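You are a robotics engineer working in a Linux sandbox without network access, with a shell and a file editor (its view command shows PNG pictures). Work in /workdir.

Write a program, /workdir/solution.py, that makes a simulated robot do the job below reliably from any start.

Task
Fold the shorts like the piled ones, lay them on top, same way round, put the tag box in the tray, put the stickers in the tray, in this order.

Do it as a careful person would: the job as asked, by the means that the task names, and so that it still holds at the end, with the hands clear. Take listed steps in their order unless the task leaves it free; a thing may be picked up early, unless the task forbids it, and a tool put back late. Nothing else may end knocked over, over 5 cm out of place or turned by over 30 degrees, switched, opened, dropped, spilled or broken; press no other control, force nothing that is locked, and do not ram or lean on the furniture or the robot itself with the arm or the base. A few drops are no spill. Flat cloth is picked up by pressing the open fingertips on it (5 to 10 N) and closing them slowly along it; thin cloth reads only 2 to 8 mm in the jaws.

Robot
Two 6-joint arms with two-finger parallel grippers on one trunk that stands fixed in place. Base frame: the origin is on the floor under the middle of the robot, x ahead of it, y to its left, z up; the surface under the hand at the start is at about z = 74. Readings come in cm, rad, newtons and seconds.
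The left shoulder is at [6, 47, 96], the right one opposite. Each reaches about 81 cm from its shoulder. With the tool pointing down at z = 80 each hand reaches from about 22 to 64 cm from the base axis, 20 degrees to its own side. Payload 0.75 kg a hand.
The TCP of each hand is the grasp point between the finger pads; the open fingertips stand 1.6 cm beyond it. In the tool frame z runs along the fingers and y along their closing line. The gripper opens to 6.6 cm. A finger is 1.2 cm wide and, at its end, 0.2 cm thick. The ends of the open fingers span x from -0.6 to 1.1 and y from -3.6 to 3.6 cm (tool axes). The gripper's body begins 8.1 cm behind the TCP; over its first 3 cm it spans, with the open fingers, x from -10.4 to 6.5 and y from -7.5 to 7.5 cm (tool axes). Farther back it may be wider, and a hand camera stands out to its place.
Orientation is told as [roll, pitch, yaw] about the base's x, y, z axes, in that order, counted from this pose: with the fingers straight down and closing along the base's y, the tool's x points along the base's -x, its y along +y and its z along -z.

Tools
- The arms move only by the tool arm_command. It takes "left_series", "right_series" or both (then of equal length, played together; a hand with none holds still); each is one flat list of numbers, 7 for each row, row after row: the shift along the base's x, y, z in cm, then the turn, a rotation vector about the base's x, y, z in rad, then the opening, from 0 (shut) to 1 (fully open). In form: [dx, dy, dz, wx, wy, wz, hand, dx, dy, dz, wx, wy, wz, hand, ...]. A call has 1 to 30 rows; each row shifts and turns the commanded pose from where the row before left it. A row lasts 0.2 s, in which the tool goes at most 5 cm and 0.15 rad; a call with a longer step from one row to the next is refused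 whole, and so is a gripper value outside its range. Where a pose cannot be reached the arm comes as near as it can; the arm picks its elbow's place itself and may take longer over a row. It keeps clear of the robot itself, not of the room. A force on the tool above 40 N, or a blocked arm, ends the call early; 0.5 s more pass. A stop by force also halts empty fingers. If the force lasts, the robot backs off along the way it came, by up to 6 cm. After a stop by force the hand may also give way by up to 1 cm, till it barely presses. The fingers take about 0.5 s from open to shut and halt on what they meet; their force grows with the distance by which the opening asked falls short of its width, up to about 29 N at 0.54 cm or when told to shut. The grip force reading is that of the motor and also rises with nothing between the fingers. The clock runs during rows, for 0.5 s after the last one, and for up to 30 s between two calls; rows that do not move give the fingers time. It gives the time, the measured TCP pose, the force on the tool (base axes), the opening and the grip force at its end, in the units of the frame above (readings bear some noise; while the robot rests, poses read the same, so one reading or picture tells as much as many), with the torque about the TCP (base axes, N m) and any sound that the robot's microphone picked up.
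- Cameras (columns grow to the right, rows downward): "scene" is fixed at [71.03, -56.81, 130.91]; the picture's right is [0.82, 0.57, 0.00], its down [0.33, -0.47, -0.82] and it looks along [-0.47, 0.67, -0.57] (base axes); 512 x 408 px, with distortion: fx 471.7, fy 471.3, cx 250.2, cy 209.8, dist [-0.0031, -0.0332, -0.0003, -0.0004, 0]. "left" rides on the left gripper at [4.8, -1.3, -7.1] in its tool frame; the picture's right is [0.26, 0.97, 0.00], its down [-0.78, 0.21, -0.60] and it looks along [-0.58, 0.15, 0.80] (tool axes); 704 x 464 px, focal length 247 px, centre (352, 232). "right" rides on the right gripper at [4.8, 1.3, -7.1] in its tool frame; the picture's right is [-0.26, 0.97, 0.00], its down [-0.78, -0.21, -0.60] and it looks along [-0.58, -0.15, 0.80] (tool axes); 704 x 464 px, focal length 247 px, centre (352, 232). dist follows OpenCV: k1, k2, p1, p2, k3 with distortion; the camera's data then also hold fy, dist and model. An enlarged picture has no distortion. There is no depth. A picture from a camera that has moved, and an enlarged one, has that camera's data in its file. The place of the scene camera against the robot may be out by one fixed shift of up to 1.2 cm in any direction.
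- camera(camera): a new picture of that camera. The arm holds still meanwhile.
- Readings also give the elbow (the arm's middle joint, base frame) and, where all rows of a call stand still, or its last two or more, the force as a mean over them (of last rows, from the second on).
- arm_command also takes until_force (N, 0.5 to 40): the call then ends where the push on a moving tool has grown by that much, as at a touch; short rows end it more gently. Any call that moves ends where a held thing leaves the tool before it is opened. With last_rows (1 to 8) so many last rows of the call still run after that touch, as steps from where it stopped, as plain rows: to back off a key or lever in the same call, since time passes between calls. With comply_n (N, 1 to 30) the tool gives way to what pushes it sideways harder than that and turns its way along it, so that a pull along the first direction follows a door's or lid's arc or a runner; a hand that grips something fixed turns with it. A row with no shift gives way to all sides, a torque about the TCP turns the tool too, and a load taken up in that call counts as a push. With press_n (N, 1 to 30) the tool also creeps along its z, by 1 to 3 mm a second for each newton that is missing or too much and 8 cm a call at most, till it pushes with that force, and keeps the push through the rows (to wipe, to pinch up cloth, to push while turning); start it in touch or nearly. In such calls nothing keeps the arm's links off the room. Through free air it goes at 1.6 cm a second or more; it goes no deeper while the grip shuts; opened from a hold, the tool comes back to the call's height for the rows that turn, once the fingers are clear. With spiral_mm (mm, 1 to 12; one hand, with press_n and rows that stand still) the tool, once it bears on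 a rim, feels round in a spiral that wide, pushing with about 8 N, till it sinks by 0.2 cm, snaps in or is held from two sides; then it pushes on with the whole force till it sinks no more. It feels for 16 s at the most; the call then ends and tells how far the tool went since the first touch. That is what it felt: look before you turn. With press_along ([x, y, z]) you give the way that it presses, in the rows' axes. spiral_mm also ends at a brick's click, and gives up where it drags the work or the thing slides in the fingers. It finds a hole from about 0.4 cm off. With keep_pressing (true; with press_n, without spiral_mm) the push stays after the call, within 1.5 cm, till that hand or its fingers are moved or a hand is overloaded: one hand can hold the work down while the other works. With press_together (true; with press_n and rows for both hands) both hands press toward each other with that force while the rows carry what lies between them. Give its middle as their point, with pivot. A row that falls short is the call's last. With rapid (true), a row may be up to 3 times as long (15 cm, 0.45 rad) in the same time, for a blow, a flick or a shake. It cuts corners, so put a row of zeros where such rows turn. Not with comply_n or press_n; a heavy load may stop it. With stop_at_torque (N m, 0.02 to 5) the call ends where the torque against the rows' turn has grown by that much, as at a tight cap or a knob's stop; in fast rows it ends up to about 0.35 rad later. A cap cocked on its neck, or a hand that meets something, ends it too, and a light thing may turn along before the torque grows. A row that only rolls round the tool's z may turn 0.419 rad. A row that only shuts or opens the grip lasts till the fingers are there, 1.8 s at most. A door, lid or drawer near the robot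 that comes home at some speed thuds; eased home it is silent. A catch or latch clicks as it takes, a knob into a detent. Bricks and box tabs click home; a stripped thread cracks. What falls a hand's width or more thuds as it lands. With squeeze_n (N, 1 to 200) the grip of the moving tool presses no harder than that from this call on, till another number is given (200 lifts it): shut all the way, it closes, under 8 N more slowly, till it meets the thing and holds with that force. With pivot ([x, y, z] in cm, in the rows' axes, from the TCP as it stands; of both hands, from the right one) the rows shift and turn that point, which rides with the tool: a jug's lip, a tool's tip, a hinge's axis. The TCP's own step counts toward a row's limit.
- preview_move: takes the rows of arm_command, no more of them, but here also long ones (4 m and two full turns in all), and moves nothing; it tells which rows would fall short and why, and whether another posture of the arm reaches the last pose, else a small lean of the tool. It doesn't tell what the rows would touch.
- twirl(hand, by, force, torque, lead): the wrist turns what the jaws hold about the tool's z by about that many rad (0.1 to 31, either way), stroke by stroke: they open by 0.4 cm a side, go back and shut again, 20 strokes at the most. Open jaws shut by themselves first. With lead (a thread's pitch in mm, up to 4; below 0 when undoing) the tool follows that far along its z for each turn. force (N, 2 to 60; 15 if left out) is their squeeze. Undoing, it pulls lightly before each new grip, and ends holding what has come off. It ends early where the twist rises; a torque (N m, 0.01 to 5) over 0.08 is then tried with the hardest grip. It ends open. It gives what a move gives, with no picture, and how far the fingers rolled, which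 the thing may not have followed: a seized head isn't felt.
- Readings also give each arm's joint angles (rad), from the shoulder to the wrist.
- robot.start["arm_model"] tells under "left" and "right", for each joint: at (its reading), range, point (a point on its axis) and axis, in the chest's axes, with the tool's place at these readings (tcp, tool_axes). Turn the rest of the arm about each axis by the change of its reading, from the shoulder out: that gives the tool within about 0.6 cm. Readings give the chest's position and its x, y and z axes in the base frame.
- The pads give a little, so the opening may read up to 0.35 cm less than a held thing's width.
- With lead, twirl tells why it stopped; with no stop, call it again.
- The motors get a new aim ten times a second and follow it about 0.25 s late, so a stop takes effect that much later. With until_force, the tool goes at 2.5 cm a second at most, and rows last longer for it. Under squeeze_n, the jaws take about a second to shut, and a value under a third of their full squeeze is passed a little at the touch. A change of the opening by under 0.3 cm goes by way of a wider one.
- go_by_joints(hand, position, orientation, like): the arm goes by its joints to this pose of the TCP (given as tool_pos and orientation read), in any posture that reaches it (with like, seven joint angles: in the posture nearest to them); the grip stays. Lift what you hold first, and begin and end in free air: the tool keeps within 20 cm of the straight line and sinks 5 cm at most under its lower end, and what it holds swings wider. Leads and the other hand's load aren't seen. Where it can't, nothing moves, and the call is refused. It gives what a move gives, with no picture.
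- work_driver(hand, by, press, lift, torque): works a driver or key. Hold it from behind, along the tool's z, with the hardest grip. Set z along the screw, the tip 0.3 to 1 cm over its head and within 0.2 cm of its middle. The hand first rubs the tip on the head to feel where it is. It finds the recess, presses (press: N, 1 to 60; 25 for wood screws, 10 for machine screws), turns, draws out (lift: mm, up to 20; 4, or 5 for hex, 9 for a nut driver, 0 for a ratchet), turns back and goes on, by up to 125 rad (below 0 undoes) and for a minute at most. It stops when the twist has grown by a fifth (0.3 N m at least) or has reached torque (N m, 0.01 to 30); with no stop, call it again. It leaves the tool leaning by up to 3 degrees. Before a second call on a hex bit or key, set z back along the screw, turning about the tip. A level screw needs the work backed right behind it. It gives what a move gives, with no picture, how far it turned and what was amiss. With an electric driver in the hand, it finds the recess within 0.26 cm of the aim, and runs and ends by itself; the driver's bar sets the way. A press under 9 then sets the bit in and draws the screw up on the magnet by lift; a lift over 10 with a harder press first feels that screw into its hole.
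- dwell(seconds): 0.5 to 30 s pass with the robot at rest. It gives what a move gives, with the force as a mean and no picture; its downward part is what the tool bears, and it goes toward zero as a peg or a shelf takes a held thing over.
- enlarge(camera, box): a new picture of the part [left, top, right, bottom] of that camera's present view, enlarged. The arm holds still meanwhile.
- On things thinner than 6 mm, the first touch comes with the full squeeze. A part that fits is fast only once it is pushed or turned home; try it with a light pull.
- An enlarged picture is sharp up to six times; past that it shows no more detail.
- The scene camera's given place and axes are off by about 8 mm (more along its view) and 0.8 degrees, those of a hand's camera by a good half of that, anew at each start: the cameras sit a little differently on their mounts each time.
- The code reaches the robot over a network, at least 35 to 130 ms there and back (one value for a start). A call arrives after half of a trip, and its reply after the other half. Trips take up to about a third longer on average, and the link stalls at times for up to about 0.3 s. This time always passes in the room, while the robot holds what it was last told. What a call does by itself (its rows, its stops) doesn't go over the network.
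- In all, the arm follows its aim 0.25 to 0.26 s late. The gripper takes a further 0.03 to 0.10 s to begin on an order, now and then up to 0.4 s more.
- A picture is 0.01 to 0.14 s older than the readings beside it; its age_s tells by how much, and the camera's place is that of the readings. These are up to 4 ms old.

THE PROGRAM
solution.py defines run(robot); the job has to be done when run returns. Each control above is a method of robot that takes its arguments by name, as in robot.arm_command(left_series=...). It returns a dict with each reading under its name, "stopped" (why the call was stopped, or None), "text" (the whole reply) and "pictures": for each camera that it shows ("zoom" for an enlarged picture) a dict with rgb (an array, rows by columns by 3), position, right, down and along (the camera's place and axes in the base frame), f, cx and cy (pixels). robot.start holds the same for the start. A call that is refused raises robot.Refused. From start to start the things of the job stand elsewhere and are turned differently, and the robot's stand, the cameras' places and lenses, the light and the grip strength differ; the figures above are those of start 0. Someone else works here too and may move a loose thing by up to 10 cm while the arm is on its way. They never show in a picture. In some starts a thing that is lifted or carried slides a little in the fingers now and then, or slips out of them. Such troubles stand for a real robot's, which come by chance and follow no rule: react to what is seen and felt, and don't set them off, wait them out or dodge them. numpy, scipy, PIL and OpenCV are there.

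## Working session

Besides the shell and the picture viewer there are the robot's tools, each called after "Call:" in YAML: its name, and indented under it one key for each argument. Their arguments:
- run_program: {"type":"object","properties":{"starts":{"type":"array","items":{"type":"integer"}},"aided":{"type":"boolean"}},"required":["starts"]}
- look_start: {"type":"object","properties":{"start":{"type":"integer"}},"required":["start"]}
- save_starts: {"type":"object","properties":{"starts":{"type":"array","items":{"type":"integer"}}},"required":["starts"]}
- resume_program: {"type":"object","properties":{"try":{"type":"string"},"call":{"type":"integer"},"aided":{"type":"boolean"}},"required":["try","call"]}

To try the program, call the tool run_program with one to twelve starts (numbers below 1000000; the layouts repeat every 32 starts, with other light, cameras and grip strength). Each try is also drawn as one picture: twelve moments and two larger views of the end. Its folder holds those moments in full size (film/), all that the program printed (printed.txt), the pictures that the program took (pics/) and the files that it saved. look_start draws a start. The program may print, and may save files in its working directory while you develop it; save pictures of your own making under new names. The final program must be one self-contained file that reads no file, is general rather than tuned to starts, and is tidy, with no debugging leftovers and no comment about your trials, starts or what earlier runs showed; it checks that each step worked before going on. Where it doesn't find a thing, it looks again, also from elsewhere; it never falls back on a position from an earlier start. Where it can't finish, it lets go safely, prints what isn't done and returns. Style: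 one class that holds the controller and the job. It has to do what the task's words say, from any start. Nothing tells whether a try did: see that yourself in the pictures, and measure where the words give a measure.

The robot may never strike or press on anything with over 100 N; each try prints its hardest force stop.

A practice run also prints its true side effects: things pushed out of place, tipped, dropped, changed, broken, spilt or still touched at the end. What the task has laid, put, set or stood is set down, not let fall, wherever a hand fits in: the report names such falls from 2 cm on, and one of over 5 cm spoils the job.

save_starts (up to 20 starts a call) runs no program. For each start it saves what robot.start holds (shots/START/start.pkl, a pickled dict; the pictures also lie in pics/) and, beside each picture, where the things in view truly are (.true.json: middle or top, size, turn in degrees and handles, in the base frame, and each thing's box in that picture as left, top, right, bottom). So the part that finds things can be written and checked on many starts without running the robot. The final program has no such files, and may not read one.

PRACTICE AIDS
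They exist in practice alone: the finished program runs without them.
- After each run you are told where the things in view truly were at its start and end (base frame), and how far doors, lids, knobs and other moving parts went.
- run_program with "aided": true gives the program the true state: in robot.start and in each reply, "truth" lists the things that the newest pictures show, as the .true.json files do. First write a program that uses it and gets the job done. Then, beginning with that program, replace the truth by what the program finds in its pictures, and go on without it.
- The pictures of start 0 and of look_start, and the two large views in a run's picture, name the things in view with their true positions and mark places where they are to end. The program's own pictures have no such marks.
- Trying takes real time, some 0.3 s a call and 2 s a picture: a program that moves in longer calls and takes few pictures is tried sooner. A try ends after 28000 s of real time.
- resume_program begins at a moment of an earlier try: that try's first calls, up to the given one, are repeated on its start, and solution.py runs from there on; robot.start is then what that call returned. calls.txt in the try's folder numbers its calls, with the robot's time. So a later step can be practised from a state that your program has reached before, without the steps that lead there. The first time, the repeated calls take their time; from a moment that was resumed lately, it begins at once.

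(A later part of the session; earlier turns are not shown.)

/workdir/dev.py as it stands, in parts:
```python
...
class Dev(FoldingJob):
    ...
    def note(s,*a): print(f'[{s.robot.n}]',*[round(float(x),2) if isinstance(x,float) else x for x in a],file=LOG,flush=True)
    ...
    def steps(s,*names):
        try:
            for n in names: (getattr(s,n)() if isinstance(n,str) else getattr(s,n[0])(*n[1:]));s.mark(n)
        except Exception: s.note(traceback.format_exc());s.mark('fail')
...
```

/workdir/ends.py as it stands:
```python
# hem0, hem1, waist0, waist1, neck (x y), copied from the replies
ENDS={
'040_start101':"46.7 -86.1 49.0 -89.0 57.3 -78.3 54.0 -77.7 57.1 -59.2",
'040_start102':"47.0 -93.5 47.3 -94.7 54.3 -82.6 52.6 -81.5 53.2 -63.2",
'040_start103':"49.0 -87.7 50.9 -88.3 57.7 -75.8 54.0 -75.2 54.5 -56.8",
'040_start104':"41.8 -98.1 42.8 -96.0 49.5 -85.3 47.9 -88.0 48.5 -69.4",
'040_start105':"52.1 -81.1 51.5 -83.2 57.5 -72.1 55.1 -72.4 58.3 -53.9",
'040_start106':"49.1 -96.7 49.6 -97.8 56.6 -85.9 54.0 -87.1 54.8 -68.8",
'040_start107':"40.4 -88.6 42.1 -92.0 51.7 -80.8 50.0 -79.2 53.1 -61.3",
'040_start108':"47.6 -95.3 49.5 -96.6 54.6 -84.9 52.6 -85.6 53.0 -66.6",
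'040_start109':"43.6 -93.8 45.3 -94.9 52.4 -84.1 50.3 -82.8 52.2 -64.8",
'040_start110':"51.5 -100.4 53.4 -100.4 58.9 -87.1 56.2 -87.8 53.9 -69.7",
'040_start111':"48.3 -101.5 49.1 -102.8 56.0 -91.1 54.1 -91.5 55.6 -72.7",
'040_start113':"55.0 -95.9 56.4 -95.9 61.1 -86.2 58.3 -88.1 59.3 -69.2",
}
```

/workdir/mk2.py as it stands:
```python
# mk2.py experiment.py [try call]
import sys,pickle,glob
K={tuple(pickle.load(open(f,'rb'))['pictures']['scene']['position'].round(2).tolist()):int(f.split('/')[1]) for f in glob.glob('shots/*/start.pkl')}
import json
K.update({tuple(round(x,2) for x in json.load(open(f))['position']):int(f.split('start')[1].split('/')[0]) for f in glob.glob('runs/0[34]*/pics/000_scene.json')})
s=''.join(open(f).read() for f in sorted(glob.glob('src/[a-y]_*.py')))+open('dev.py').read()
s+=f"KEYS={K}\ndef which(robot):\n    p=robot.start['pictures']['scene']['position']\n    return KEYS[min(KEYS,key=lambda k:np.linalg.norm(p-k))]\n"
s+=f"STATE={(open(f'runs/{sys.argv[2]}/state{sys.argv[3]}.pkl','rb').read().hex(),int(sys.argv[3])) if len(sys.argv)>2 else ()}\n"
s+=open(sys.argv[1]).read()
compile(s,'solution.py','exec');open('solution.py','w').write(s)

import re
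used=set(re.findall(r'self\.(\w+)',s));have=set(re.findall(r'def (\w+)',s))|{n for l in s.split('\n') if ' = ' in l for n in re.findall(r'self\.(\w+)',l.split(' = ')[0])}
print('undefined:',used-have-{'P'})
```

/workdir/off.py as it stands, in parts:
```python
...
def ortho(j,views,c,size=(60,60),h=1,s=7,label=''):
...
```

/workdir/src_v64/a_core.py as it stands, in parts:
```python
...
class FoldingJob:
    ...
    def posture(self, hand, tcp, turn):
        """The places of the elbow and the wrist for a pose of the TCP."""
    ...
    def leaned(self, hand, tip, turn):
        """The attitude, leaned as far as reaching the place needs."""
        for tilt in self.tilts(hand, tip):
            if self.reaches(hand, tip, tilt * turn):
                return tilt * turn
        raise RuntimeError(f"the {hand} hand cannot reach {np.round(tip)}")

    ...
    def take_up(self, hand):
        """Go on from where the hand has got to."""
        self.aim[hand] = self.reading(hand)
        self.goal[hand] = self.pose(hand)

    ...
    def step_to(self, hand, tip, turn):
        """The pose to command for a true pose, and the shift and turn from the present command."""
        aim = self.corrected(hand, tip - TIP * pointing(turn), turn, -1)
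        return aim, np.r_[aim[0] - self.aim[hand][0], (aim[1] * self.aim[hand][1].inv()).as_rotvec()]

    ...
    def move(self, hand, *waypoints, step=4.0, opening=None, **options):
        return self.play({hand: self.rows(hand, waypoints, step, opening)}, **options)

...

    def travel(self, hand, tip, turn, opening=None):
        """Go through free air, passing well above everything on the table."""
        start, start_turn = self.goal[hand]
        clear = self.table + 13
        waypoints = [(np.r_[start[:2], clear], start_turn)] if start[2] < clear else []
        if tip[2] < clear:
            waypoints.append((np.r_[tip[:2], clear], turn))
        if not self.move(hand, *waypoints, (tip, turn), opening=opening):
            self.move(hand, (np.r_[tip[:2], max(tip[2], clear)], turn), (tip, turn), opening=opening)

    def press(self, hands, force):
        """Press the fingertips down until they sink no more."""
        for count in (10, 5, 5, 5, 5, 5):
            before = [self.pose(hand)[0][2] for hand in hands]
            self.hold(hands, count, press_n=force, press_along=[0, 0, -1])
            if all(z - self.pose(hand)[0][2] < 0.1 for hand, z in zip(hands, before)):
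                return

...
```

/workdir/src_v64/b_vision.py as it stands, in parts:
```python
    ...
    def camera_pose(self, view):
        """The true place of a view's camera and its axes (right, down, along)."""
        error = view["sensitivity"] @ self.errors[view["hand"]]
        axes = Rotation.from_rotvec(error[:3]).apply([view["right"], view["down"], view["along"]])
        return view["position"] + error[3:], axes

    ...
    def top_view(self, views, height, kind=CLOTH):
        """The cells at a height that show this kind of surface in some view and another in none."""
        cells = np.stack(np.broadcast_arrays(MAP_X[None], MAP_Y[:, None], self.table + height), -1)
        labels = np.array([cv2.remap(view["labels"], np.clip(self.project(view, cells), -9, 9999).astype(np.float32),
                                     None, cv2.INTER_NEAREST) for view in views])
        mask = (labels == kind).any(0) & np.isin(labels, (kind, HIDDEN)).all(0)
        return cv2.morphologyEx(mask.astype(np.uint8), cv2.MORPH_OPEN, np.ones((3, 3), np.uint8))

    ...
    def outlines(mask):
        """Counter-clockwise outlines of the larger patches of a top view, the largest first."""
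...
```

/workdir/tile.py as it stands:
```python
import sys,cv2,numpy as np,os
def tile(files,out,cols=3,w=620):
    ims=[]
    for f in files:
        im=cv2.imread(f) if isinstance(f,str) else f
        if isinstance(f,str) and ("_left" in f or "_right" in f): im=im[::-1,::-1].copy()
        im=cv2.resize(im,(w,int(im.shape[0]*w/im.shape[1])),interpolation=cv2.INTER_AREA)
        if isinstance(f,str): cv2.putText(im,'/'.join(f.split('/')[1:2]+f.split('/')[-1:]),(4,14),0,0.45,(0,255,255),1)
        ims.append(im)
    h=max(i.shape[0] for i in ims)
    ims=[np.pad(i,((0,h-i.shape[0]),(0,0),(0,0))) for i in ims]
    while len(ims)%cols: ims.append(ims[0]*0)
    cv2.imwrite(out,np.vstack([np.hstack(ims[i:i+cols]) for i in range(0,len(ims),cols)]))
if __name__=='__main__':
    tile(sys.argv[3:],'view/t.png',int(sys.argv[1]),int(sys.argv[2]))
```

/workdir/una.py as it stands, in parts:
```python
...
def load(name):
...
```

```bash
cd /workdir && python3 - <<'E'
s=open('ends.py').read().rstrip().rstrip('}')
s+='''\
'067_start128':"47.2 -88.0 48.1 -89.1 56.5 -78.2 54.9 -77.1 57.5 -58.6",
'067_start129':"53.4 -94.8 64.5 -96.3 72.5 -84.0 63.5 -89.7 70.1 -71.9",
'067_start130':"48.5 -81.7 49.6 -81.9 57.6 -70.7 55.7 -72.0 57.7 -53.0",
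'067_start131':"46.0 -87.2 46.9 -88.0 54.9 -77.0 53.3 -76.4 55.5 -57.6",
'067_start132':"50.1 -86.8 50.6 -89.6 57.7 -78.2 55.9 -77.4 58.6 -59.0",
'067_start133':"49.0 -87.0 49.4 -89.1 55.9 -78.3 53.6 -77.0 56.4 -58.7",
'067_start134':"45.4 -93.0 47.8 -95.7 54.4 -84.4 51.9 -83.1 54.3 -64.8",
'067_start135':"45.6 -86.6 48.5 -88.7 56.4 -75.9 54.4 -75.8 54.0 -56.8",
'067_start136':"42.3 -98.1 43.0 -96.3 47.8 -85.0 45.6 -87.9 47.2 -69.2",
'067_start137':"50.4 -82.0 50.2 -82.4 58.2 -70.1 56.1 -72.7 58.2 -53.2",
'067_start138':"47.8 -98.9 49.5 -98.0 57.0 -85.0 54.8 -87.3 55.0 -67.8",
'067_start139':"41.5 -87.9 45.1 -90.2 52.0 -79.8 50.4 -78.9 53.4 -60.4",
}
'''
open('ends.py','w').write(s)
E
ls shots | tr '\n' ' '; cat off.py | head -40
```

```text
0 1 10 11 12 13 14 15 16 17 18 19 2 20 21 22 23 24 25 26 27 28 29 3 30 31 4 5 6 7 8 9 import pickle,glob,cv2,numpy as np,json,sys
np.set_printoptions(precision=2,suppress=True,linewidth=170)
exec(''.join(open(f).read() for f in sorted(glob.glob('/workdir/src/[a-y]_*.py'))))
class Rb:
    def __init__(s,k): s.start=pickle.load(open(f'/workdir/shots/{k%32}/start.pkl','rb'))
from tile import tile
def loadrun(name,n=None):
    k=int(name.split('start')[1]);j=FoldingJob(Rb(k));d=f'/workdir/runs/{name}/'
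    S=sorted(glob.glob(d+'state*.pkl'),key=lambda f:int(f.split('state')[1][:-4]))
    j.__dict__.update(pickle.load(open(S[-1] if n is None else d+f'state{n}.pkl','rb')));j.note=print
    j.V=pickle.load(open(d+'views.pkl','rb'));j.dir=d;return j
def getview(j,v):
    s=v['sensitivity'];w=j.snap(v['hand'],dict(v,rgb=cv2.imread(j.dir+f"v{v['n']:03d}_{v['hand']}.png")[...,::-1].copy()));w['sensitivity']=s
    if 'tool' in v: w['tool']=v['tool'];w['open']=v['open']
    else:
        p=j.robot.start['pictures'][v['hand']];t,R=j.reading(v['hand']);A=lambda q:np.array([q['right'],q['down'],q['along']]).T;D=Rotation.from_matrix(A(v)@A(p).T)
        w['tool']=(v['position']+D.apply(t-p['position']),D*R);w['open']=(w['labels'][330:400,340:364]!=0).mean()>.3 or w['smooth'][240:300,345:360].max(2).mean()>80
    return w
def ortho(j,views,c,size=(60,60),h=1,s=7,label=''):
    X,Y=np.meshgrid(c[0]+size[0]/2-np.arange(int(size[0]*s))/s,c[1]+size[1]/2-np.arange(int(size[1]*s))/s,indexing='ij')
    out=np.zeros(X.shape+(3,),np.uint8);done=np.zeros(X.shape,bool)
    for v in views:
        v=getview(j,v) if 'rgb' not in v else v;uv=np.clip(j.project(v,np.stack([X,Y,X*0+74+h],-1)),-9,9999).astype(np.float32)
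        im=cv2.remap(v['rgb'],uv,None,cv2.INTER_CUBIC);ok=cv2.remap(cv2.erode(cv2.morphologyEx((v['labels']>0).astype(np.uint8),cv2.MORPH_CLOSE,np.ones((9,9))),np.ones((7,7))),uv,None,cv2.INTER_NEAREST)>0
        out[ok&~done]=im[ok&~done];done|=ok
    out=out[...,::-1].copy();cv2.putText(out,label,(3,14),0,0.5,(0,255,255),1)
    return out,lambda P:np.int32(np.c_[(c[1]+size[1]/2-np.array(P)[:,1])*s,(c[0]+size[0]/2-np.array(P)[:,0])*s])
def shortsT(v): return ([t for t in v['truth'] if 'own_corners' in t] or [None])[0]
```

Call:
save_starts:
  starts: [128,129,130,131,132,133,134,135,136,137,138,139]

```text
shots/128: start.pkl, pics/000_scene.true.json, pics/000_right.true.json, pics/000_left.true.json
shots/129: start.pkl, pics/000_scene.true.json, pics/000_right.true.json, pics/000_left.true.json
shots/130: start.pkl, pics/000_scene.true.json, pics/000_right.true.json, pics/000_left.true.json
shots/131: start.pkl, pics/000_scene.true.json, pics/000_right.true.json, pics/000_left.true.json
shots/132: start.pkl, pics/000_scene.true.json, pics/000_right.true.json, pics/000_left.true.json
shots/133: start.pkl, pics/000_scene.true.json, pics/000_right.true.json, pics/000_left.true.json
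shots/134: start.pkl, pics/000_scene.true.json, pics/000_right.true.json, pics/000_left.true.json
shots/135: start.pkl, pics/000_scene.true.json, pics/000_right.true.json, pics/000_left.true.json
shots/136: start.pkl, pics/000_scene.true.json, pics/000_right.true.json, pics/000_left.true.json
shots/137: start.pkl, pics/000_scene.true.json, pics/000_right.true.json, pics/000_left.true.json
shots/138: start.pkl, pics/000_scene.true.json, pics/000_right.true.json, pics/000_left.true.json
shots/139: start.pkl, pics/000_scene.true.json, pics/000_right.true.json, pics/000_left.true.json
```

```bash
cd /workdir && python3 una.py 067
```

```text
067_start128 seen overhang far/left/near/right [ 0.5 -0.4 -0.1  1.2] true far/left/right [ 0.5 -0.4 -0.1]
067_start129 seen overhang far/left/near/right [ 5.4 -4.6  2.6  5.3] true far/left/right [ 6.5 -9.1  1.7]
067_start130 seen overhang far/left/near/right [ 0.3 -0.2  0.9  0.5] true far/left/right [-0.2 -1.8 -0.9]
067_start131 seen overhang far/left/near/right [ 0.7 -0.2  0.   0.9] true far/left/right [ 0.4 -0.7 -0.3]
067_start132 seen overhang far/left/near/right [-1.1 -0.2  1.4  0.9] true far/left/right [-1.3 -0.9  0.3]
067_start133 seen overhang far/left/near/right [-0.4 -0.1  0.4  0.4] true far/left/right [-0.8 -0.6 -0.4]
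067_start134 seen overhang far/left/near/right [-0.  -0.3  1.5  2. ] true far/left/right [-0.5 -1.7  0.8]
067_start135 seen overhang far/left/near/right [0.2 0.5 1.7 1.2] true far/left/right [ 0.1  0.1 -0.3]
067_start136 seen overhang far/left/near/right [ 0.2 -0.1  1.   0.4] true far/left/right [-1.1 -3.  -0.2]
067_start137 seen overhang far/left/near/right [-0.4  0.4  0.7  0.4] true far/left/right [-0.5 -0.8 -1.3]
067_start138 seen overhang far/left/near/right [ 0.4 -0.1  0.8  1.2] true far/left/right [ 0.5 -1.5  0.2]
067_start139 seen overhang far/left/near/right [ 0.8 -0.3  0.4  1.4] true far/left/right [ 0.7 -2.   0.2]
```

View /workdir/view/t.png

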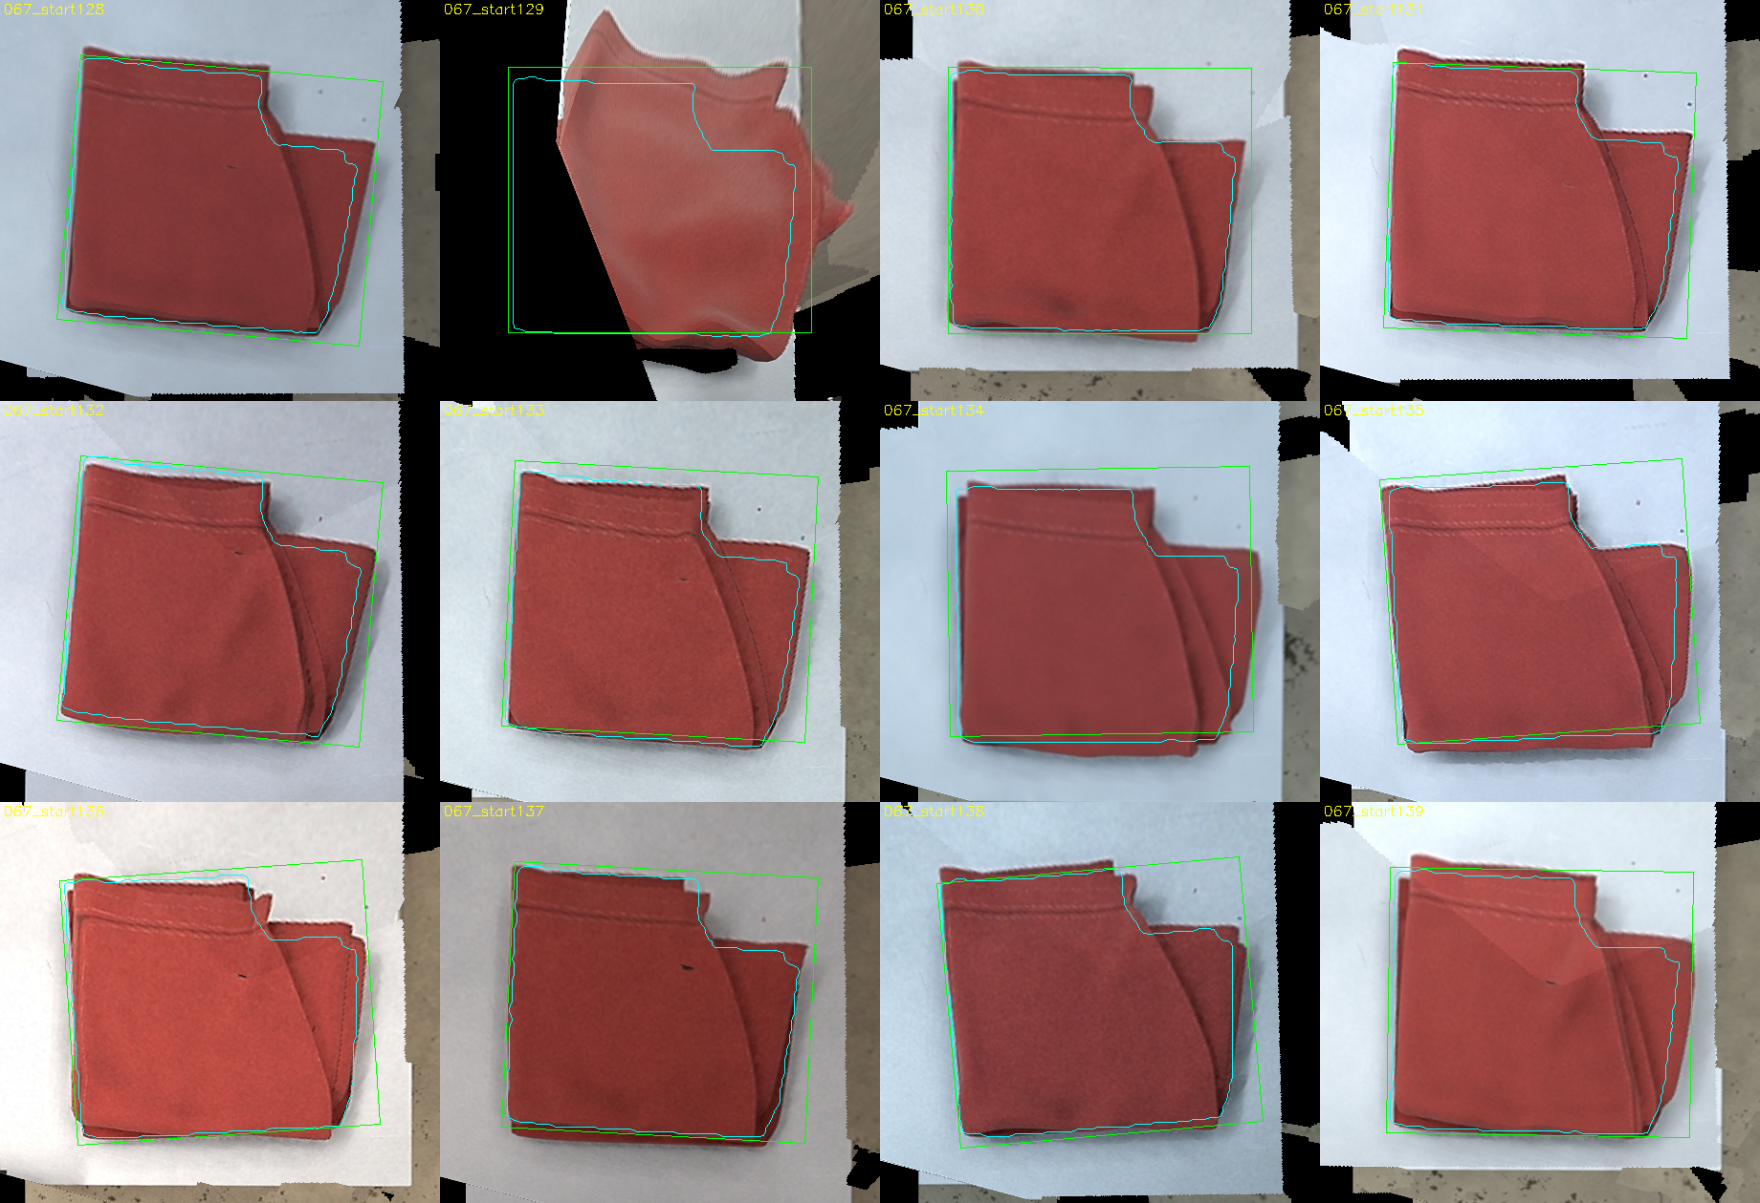

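```bash
cd /workdir && ls runs/067_start129/pics/*.png | sed 's/.*\///;s/.png//' | tr '\n' ' '; cat ust.py; cat tile.py
```

```text
000_left 000_right 000_scene 003_right 006_right 008_right 010_right 013_right 015_right 017_right 020_right 023_right 025_right 027_right 030_right 032_left 034_left 037_left 039_left 041_left 044_left 048_right 050_right 052_right 055_right 078_right 080_right 082_right 085_right 103_right 105_right 107_right 109_right 121_right 124_right 126_right 128_right 148_right 150_right 152_right 154_right 169_right 171_right 173_right 176_right 196_right 198_right 201_right 203_right 227_right 229_right 231_right 233_right 249_right 251_right 253_right 255_right 257_right 259_right 262_right 264_right 266_right 268_right 270_right 272_right 285_right 287_right 289_right 291_right 302_right 304_right 306_right 308_right 322_right 324_right 326_right 328_right 352_right 354_right 357_right 359_right from una import *
rows=[]
for n in sys.argv[1:]:
    j=load(n);row=[]
    for W in j.W[4:]:
        found=j.outlines(j.top_view(W,1.3));eye=j.camera_pose(W[2])[0]
        o=min(found,key=lambda l:np.linalg.norm(l.mean(0)-eye[:2]-[17,-2]));c=(o.min(0)+o.max(0))/2
        if np.linalg.norm(c-j.true[:2])<6 and W is not j.W[-1]: continue
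        t=''
        if np.ptp(o,axis=0).max()<36:
            p=j.register(j.pile_shape,o,j.boxed(o)[0])[0];t=str(np.ptp(relative(p,o),axis=0))
        im,px=ortho(j,[W[i] for i in(2,3,0,1)],c,(52,42),4 if W is j.W[-1] else 1.3,6,n[9:]+t);row.append(im)
        if t and W is not j.W[-1]: cv2.polylines(im,[px(place(p,j.pile_shape))],True,(255,255,0),1)
    rows.append(row)
c=max(map(len,rows));tile([r[i] if i<len(r) else r[0]*0 for r in rows for i in range(c)],'view/t.png',c,252)
import sys,cv2,numpy as np,os
def tile(files,out,cols=3,w=620):
    ims=[]
    for f in files:
        im=cv2.imread(f) if isinstance(f,str) else f
        if isinstance(f,str) and ("_left" in f or "_right" in f): im=im[::-1,::-1].copy()
        im=cv2.resize(im,(w,int(im.shape[0]*w/im.shape[1])),interpolation=cv2.INTER_AREA)
        if isinstance(f,str): cv2.putText(im,'/'.join(f.split('/')[1:2]+f.split('/')[-1:]),(4,14),0,0.45,(0,255,255),1)
        ims.append(im)
    h=max(i.shape[0] for i in ims)
    ims=[np.pad(i,((0,h-i.shape[0]),(0,0),(0,0))) for i in ims]
    while len(ims)%cols: ims.append(ims[0]*0)
    cv2.imwrite(out,np.vstack([np.hstack(ims[i:i+cols]) for i in range(0,len(ims),cols)]))
if __name__=='__main__':
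    tile(sys.argv[3:],'view/t.png',int(sys.argv[1]),int(sys.argv[2]))
```

View /workdir/runs/067_start129/film.png

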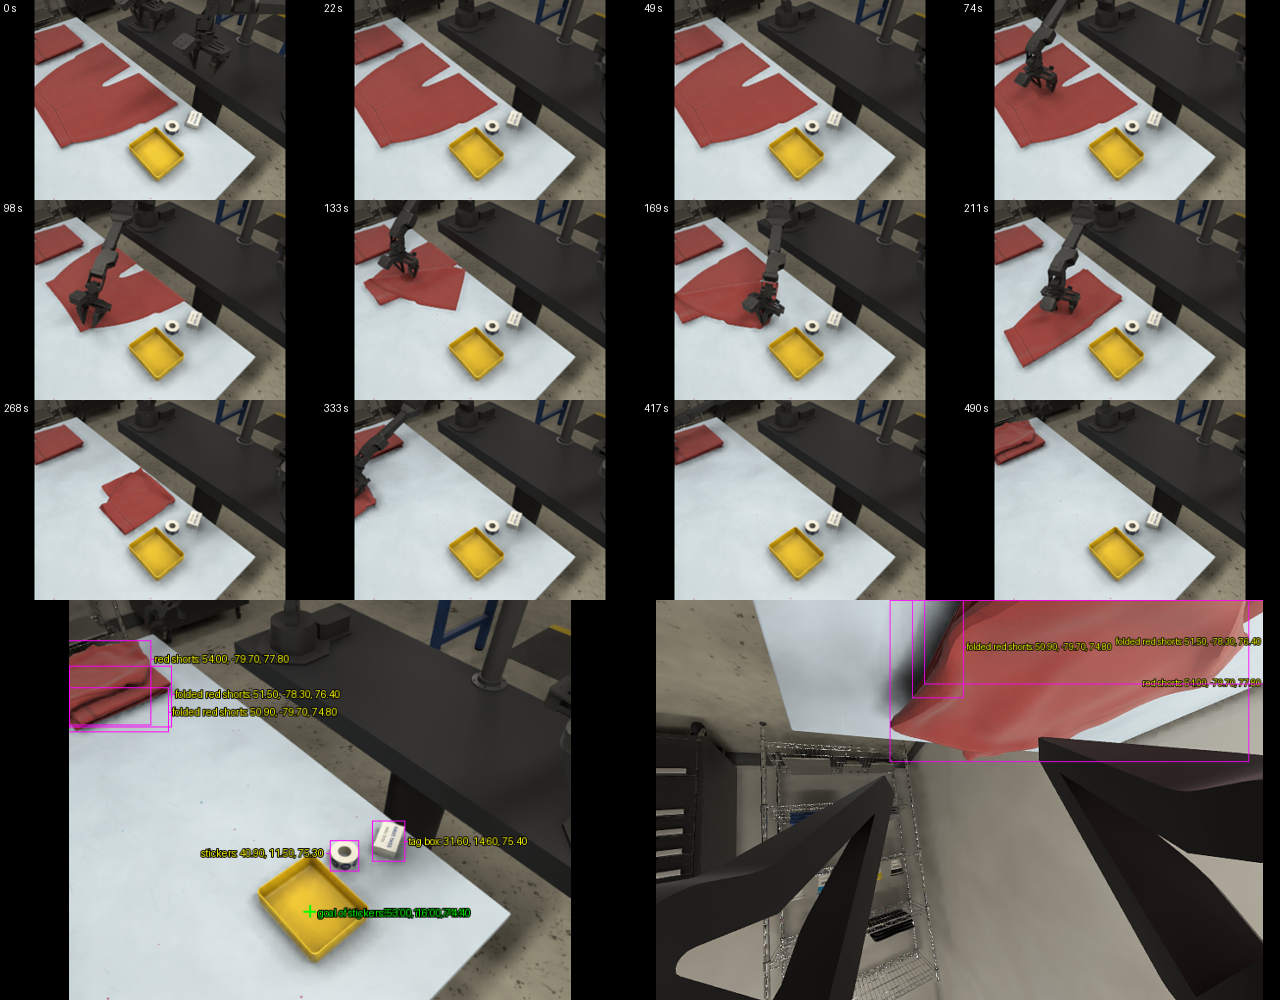

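```bash
cd /workdir && python3 - <<'E'
from una import *
j=load('067_start129');ims=[]
for W in j.W[7:]:
    found=j.outlines(j.top_view(W,1.3));eye,ax=j.camera_pose(W[2])
    print(W[0]['file'][-13:],eye,ax[2],j.camera_pose(W[0])[0])
    im,px=ortho(j,[W[i] for i in(2,3,0,1)],[70,-63],(70,76),1.3,5,W[0]['file'][-13:]);ims.append(im)
tile(ims,'view/t.png',4,380)
E
tail -75 runs/067_start129/calls.txt | awk '{printf "%s:%s:%s ", $1,$2,substr($4,1,3)}'
```

```text
227_right.png [ 26.2  -9.8 121.2] [ 0.6 -0.1 -0.8] [ 43.1 -26.6 115. ]
249_right.png [ 51.6 -43.  115.6] [ 0.8 -0.1 -0.6] [ 62.1 -57.1 106.2]
257_right.png [ 51.  -43.3 115.7] [ 0.8 -0.1 -0.6] [ 61.3 -57.5 108. ]
266_right.png [ 34.1 -73.9 119.4] [ 0.6 -0.1 -0.8] [ 50.  -61.4 114. ]
285_right.png [ 50.  -68.1 112.6] [ 0.8 -0.2 -0.5] [ 65.  -58.2 105.1]
302_right.png [ 49.7 -68.3 113.2] [ 0.8 -0.2 -0.5] [ 64.7 -58.5 105.7]
322_right.png [ 49.9 -68.3 113.1] [ 0.8 -0.2 -0.5] [ 64.8 -58.6 105.6]
352_right.png [ 29.1 -69.2  91.4] [ 0.5 -0.8 -0.2] [ 28.9 -69.3  91.1]
246:385.7:arm 247:385.8:cam 248:387.1:arm 249:387.2:cam 250:390.3:arm 251:390.4:cam 252:391.7:arm 253:391.9:cam 254:394.8:arm 255:395.6:arm 256:396.5:arm 257:397.3:arm 258:400.0:arm 259:401.6:arm 260:402.7:arm 261:404.4:arm 262:407.2:arm 263:407.4:cam 264:408.6:arm 265:408.8:cam 266:412.1:arm 267:412.2:cam 268:413.5:arm 269:413.6:cam 270:416.6:arm 271:417.4:arm 272:418.3:arm 273:419.1:arm 274:421.9:arm 275:423.6:arm 276:424.6:arm 277:425.4:arm 278:426.3:arm 279:427.4:arm 280:429.0:arm 281:431.7:arm 282:431.8:cam 283:433.1:arm 284:433.2:cam 285:436.3:arm 286:436.4:cam 287:437.7:arm 288:437.8:cam 289:441.0:arm 290:442.0:arm 291:443.1:arm 292:444.0:arm 293:446.6:arm 294:448.2:arm 295:460.1:arm 296:461.1:arm 297:463.2:arm 298:464.0:arm 299:464.9:arm 300:465.8:arm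 301:472.0:arm 302:472.9:arm 303:473.7:arm 304:474.9:arm 305:476.4:arm 306:478.0:arm 307:479.9:arm 308:481.1:arm 309:482.1:arm 310:482.2:cam 311:483.6:arm 312:483.7:cam 313:484.7:arm 314:485.8:arm 315:485.9:cam 316:486.8:arm 317:486.9:cam 318:487.8:arm 319:489.0:arm 320:489.9:arm 
```

View /workdir/view/t.png

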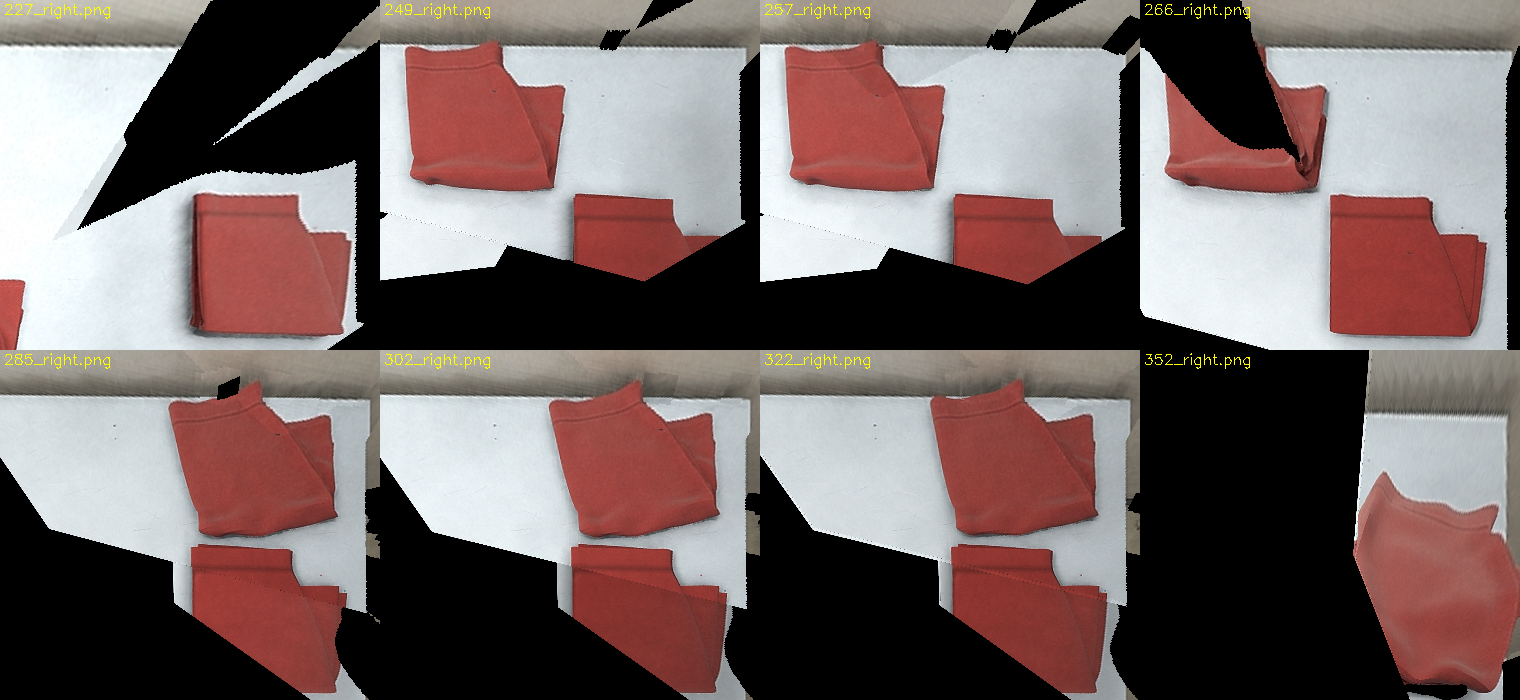

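```bash
cd /workdir && python3 gap.py 045 060 064 | tail -4; for r in 046 047 060 064; do for s in 1 33 65 97 25 57 89 121; do [ -f runs/${r}_start$s/log.txt ] && echo $r $s $(sed -n '/pile again/,$p' runs/${r}_start$s/log.txt | grep "shift" | sed 's/.*got//'); done; done
python3 - <<'E'
p='src/a_core.py';s=open(p).read()
a=s.index('    def travel(');b=s.index('    def press(')
s=s[:a]+'''    def change_posture(self, hand, tip, turn):
        """Go to a pose in free air by the joints, into the arm's first posture."""
        tcp, turn = self.step_to(hand, tip, self.leaned(hand, tip, turn))[0]
        self.reply = self.robot.go_by_joints(hand=hand, position=tcp.tolist(),
                                             orientation=turn.as_euler("xyz").tolist(),
                                             like=list(self.robot.start[hand + "_joint angles"]))
        self.take_up(hand)

    def travel(self, hand, tip, turn, opening=None):
        """Go through free air, passing well above everything on the table."""
        start, start_turn = self.goal[hand]
        clear = self.table + 13
        above = np.r_[tip[:2], max(tip[2], clear)], turn
        waypoints = [(np.r_[start[:2], clear], start_turn)] if start[2] < clear else []
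        if tip[2] < clear:
            waypoints.append(above)
        if not self.move(hand, *waypoints, (tip, turn), opening=opening):
            if "from this posture" in self.reply["text"] and self.goal[hand][0][2] > clear - 2:
                self.change_posture(hand, *above)
            self.move(hand, above, (tip, turn), opening=opening)

'''+s[b:]
open(p,'w').write(s)
E
grep -l "from this posture" runs/0[3-6]*/log.txt
cat > x9.py <<'E'
def run(robot):
    j=Dev(robot);j.note(robot.start['right_joint angles'],robot.start['arm_model']['right']['range'])
    robot.start['right_joint angles']=[0.929, 0.384, 0.0, 1.26, 0.0, 1.515, 0.922]
    j.steps(('watch',np.array([51.3,-78.])),('park','right'));j.note(j.reply['right_joint angles'])
E
python3 mk2.py x9.py
```

```text
[48.4 52.1  1.7  7.8  3.   2.2  0.9  1.   1.1  8.9  7.8]
[ 6.9 16.4  3.4  9.7  0.6  0.6  0.3  0.2  0.1  0.8  0.7]
[45.  35.  -0.   0.   2.5  1.4  0.6  0.8  0.9  7.3  6.6]
[64.  93.   8.6 26.   4.3  3.4  1.3  1.2  1.3 10.7  9.1]
046 1 [-0.6 -0.6 1.8]
046 33 [-0.7 -0.1 1. ]
046 65 [-0.6 -0.5 1. ]
046 25 [-0.5 -0.5 2.5]
046 57 [-0.2 -0. 0.7]
046 89 [-0.4 -0.7 3. ]
047 1 [-0.9 -0.1 3.2]
047 65 [-0.5 -0.2 1.3]
047 97 [-0.3 0.5 3.7]
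047 25 [-0.4 -0.3 0.9]
047 57 [-1. -0.7 -0.5]
047 121 [-0.7 -0.8 0.9]
060 1 [0. 0.5 4.3]
060 33 [ 0.4 3.2 28. ] [ 2.7 4.6 16.8] [ 2.4 4.4 18.2]
060 65 [ 0.6 2.5 15.8] [ 1.3 2.5 13.1] [1.8 3. 7.9]
060 97 [ 0.7 3.9 22.6] [ 1.7 5.2 12. ] [ 1.6 3.2 19.6]
060 25 [-0.6 -0.4 0.5]
060 57 [-0. -0.4 0.8]
060 89 [-0.1 -0.4 1.4]
060 121 [-0.6 -0.7 0.5]
064 1 [-0.4 0.4 2.4]
064 33 [-1.2 -0.5 -2. ]
064 65 [0.3 1.1 5.1]
064 97 [ 1.6 3.1 18.2] [ 1.5 3.5 14. ] [ 1.8 3.3 14.1]
064 25 [-0.4 0.1 1.1]
064 57 [-0.5 -0.2 1.3]
064 89 [-0.4 -0.5 1.2]
064 121 [-0.5 -0.4 2.2]
runs/065_start97/log.txt
undefined: set()
```

Call:
resume_program:
  try: "067_start129"
  call: 307
  aided: true

```text
start 129: the program ran to its end; ended at 494 s after 11 calls; force stops 0; side effects: none; picture: runs/069_start129/film.png
truly, at the start (base frame, cm): red shorts middle [53.8, -28.0, 74.3], its own corners (two of the hem, then the upper outer ends) [[30.0, 3.7, 74.6], [30.0, -59.7, 74.6], [78.0, -47.8, 74.7], [77.9, -8.5, 75.1]], the middle of its top edge [78.0, -28.0, 74.2], 100% lying open; tag box middle [31.6, 14.6, 75.4], turned 27.0 degrees; order tray top [53.0, 16.0, 74.4], turned -90.0 degrees; stickers middle [40.9, 11.5, 75.3], turned 91.0 degrees; tray middle [53.0, 16.0, 76.0], turned -90.0 degrees
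truly, at the end (base frame, cm): red shorts middle [54.0, -79.7, 77.8], its own corners (two of the hem, then the upper outer ends) [[53.4, -94.8, 76.6], [64.5, -96.3, 74.5], [72.5, -84.0, 74.3], [63.5, -89.7, 78.8]], the middle of its top edge [70.1, -71.9, 78.5], 34% lying open; tag box middle [31.6, 14.6, 75.4], turned 27.0 degrees; order tray top [53.0, 16.0, 74.4], turned -90.0 degrees; stickers middle [40.9, 11.5, 75.3], turned 91.0 degrees
```

```bash
cd /workdir; cut -c1-420 runs/068_start129/log.txt
```

```text
cut: runs/068_start129/log.txt: No such file or directory
```

```bash
cd /workdir && ls runs | tail -3; cut -c1-420 runs/069_start129/log.txt; cat runs/069_start129/calls.txt | tail -12
```

```text
067_start138
067_start139
069_start129
[0] [-0.859, 0.04, 0.0, 2.447, -2.955, 0.171, 3.021] [[-3.05433, 3.05433], [-1.81514, 1.22173], [0.0, 0.0], [0.03491, 3.10669], [-3.05433, 3.05433], [-1.8326, 2.19911], [-3.05433, 3.05433]]
[1]   . r tip [ 33.  -78.3  88.2] goal [ 33.  -78.3  88.2] F [1.5, 0.5, -4.2] w 0.0   right hand out of reach, approached as far as the arm can: row 1 (row 1: the arm can't take that pose from this posture; short by 2.4 cm and 0.07 rad)
[1] STOP None right hand out of reach, approached as far as the arm can: row 1 (row 1: the arm can't take that pose from this posture; short by 2.4 cm and 0.07 rad)
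[3]   . r tip [ 50.7 -66.8 107.3] goal [ 50.6 -66.8 107.9] F [-4.9, 0.8, -4.0] w 0.0  
[4] T [[53.4, -94.8, 76.6], [64.5, -96.3, 74.5], [72.5, -84.0, 74.3], [63.5, -89.7, 78.8]] [70.1, -71.9, 78.5] 80.5
[5]   . r tip [ 50.7 -66.9 107.5] goal [ 50.6 -66.8 107.9] F [1.5, -0.3, 0.7] w 6.6  
[7]   . r tip [ 38.7 -75.  113.1] goal [ 38.2 -75.1 114. ] F [3.8, -4.1, 0.7] w 0.0  
[9]   . r tip [ 38.6 -75.  113.3] goal [ 38.2 -75.1 114. ] F [0.2, -1.9, -2.4] w 6.6  
[10] ===== ('watch', array([ 51.3, -78. ])) 491.7
[11]   . r tip [ 32.1 -39.9 110.3] goal [ 32. -40. 110.] F [5.4, 1.1, 4.3] w 6.6  
[11] ===== ('park', 'right') 494.4
[11] [0.253, -0.274, 0.0, 1.665, 0.016, 1.754, 0.248]
307 479.9 s arm_command
308 481.0 s arm_command
309 484.8 s go_by_joints
310 485.9 s arm_command
311 486.0 s camera
312 487.3 s arm_command
313 487.4 s camera
314 490.3 s arm_command
315 490.5 s camera
316 491.7 s arm_command
317 491.9 s camera
318 494.4 s arm_command
```

```bash
cd /workdir && diff src_v47/d_fold.py src/d_fold.py; for r in 046 047 060 064 066; do for s in 1 33 65 97; do [ -f runs/${r}_start$s/log.txt ] && python3 - runs/${r}_start$s <<'E'
import sys,re,numpy as np
L=open(sys.argv[1]+'/log.txt').read();i=L.index('pile again');A=L[:i];B=L[i:];B=B[:B.index('\n',B.index('shift'))]
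T=lambda s:eval('['+re.findall(r'T (\[\[.*\]) \S+\n',s)[-1].replace('] [','],[')+']')
a,b=T(A),T(B);R=re.findall(r'r tip \[(.*?)\] goal \[(.*?)\] F \[(.*?)\] w \S+ 1\d',B)
print(sys.argv[1][5:],'waist x',a[0][2][0],a[1][0],'->',b[0][2][0],b[1][0],'| hand',*[r[0].strip()+';' for r in R[1:]],B.split('got')[-1],re.findall(r'cal \[.*array\(\[(.*)\]\)',L)[0])
E
done; done
```

```text
15c15,18
<         """Take the pressing right hand, and the cloth under it, a given way over the table."""
---
>         """Take the pressing right hand, and the cloth under it, a given way over the table.
> 
>         On a long way the soft arm stretches under its own push, so the hand aims that much nearer.
>         """
18c21
<             lacking = np.r_[wanted - self.pose("right")[0][:2], 0]
---
>             lacking = wanted - self.pose("right")[0][:2]
21c24,26
<             self.move("right", (self.goal["right"][0] + lacking, turn), step=1.5, press_n=force, press_along=[0, 0, -1])
---
>             stretch = 0.16 * max(force - 4, 0) if np.linalg.norm(lacking) > 15 else 0
>             tip = self.goal["right"][0] + np.r_[lacking - stretch * heading(self.outward("right", wanted)), 0]
>             self.move("right", (tip, turn), step=1.5, press_n=force, press_along=[0, 0, -1])
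187c192,193
<         lever = max(0, *(self.distance("right", place(pose, middle)) - 71.5 for pose in (self.lie, target)))
---
>         reach = 71.5 - np.clip(0.2 * (abs(target[2] - self.lie[2]) - 4), 0, 2)
>         lever = max(0, *(self.distance("right", place(pose, middle)) - reach for pose in (self.lie, target)))
046_start1 waist x 96.4 94.3 -> 96.3 94.6 | hand 75.2 -43.8  75.8; 76.6 -64.4  75.6; 76.1 -66.2  75.6; 75.7 -66.5  75.6;  [-0.6 -0.6  1.8]  1.1,  0. ,  0.5, -4. , -0.4,  0.8
046_start33 waist x 96.6 95.0 -> 96.1 94.9 | hand 73.2 -41.5  75.8; 74.6 -71.5  75.6; 73.7 -73.4  75.6; 73.3 -73.6  75.6;  [-0.7 -0.1  1. ]  1.1, -0. ,  0.7, -4. , -0.5,  0.9
046_start65 waist x 96.4 94.9 -> 96.0 94.9 | hand 75.8 -42.8  75.7; 77.1 -63.8  75.5; 76.3 -66.1  75.5; 76.1 -66.3  75.5;  [-0.6 -0.5  1. ]  1. , -0.1,  0.5, -4.1, -0.3,  0.6
047_start1 waist x 96.6 95.3 -> 96.0 94.2 | hand 73.1 -42.   75.8; 74.3 -72.2  75.6; 73.5 -73.9  75.6; 73.3 -74.   75.6;  [-0.9 -0.1  3.2]  1.1,  0. ,  0.5, -4. , -0.4,  0.8
047_start65 waist x 96.5 95.5 -> 96.2 95.3 | hand 73.4 -41.2  75.7; 74.8 -71.2  75.5; 73.9 -73.1  75.5; 73.6 -73.3  75.5;  [-0.5 -0.2  1.3]  1. , -0.1,  0.5, -4. , -0.2,  0.6
047_start97 waist x 96.4 94.7 -> 96.3 94.5 | hand 73.3 -42.1  75.7; 74.7 -71.8  75.5; 73.7 -73.7  75.5;  [-0.3  0.5  3.7]  1. , -0.1,  0.5, -4.1, -0.3,  0.6
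060_start1 waist x 96.4 95.2 -> 97.2 94.9 | hand 73.3 -41.9  75.8; 74.7 -71.8  75.6; 73.8 -73.7  75.5;  [0.  0.5 4.3]  1.1,  0. ,  0.5, -4. , -0.4,  0.8
060_start33 waist x 97.6 95.8 -> 97.9 88.4 | hand 73.3 -41.4  75.7; 74.6 -71.7  75.4; 74.2 -72.3  75.4; 73.7 -73.3  75.4;  [ 0.4  3.2 28. ]  1. , -0. ,  0.7, -4. , -0.4,  1. 
060_start65 waist x 97.5 96.1 -> 99.0 93.4 | hand 73.4 -41.1  75.7; 74.6 -71.4  75.4; 74.  -73.2  75.3; 73.6 -73.4  75.3;  [ 0.6  2.5 15.8]  1. , -0. ,  0.5, -4. , -0.3,  0.6
060_start97 waist x 98.9 96.3 -> 99.1 91.2 | hand 73.1 -42.2  75.6; 74.9 -71.2  75.3; 73.9 -73.3  75.3;  [ 0.7  3.9 22.6]  1.1,  0. ,  0.5, -4.1, -0.3,  0.5
064_start1 waist x 96.2 95.1 -> 96.5 95.3 | hand 72.7 -41.3  75.8; 73.3 -71.   75.6; 73.3 -73.6  75.6;  [-0.4  0.4  2.4]  1.2,  0. ,  0.6, -4.1, -0.4,  0.8
064_start33 waist x 95.6 95.2 -> 94.5 95.2 | hand 73.  -41.3  75.8; 73.3 -71.3  75.7; 73.3 -73.7  75.6;  [-1.2 -0.5 -2. ]  1. , -0.1,  0.7, -4. , -0.5,  1. 
064_start65 waist x 97.1 95.7 -> 98.0 95.6 | hand 73.4 -41.   75.7; 73.5 -71.1  75.5; 73.6 -73.4  75.5;  [0.3 1.1 5.1]  1. , -0.1,  0.5, -4. , -0.2,  0.6
064_start97 waist x 97.3 95.8 -> 99.9 93.3 | hand 73.  -41.4  75.8; 73.7 -71.   75.4; 73.7 -73.5  75.4;  [ 1.6  3.1 18.2]  1.1, -0. ,  0.5, -4.1, -0.3,  0.5Traceback (most recent call last):
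  File "<stdin>", line 5, in <module>
IndexError: list index out of range
```

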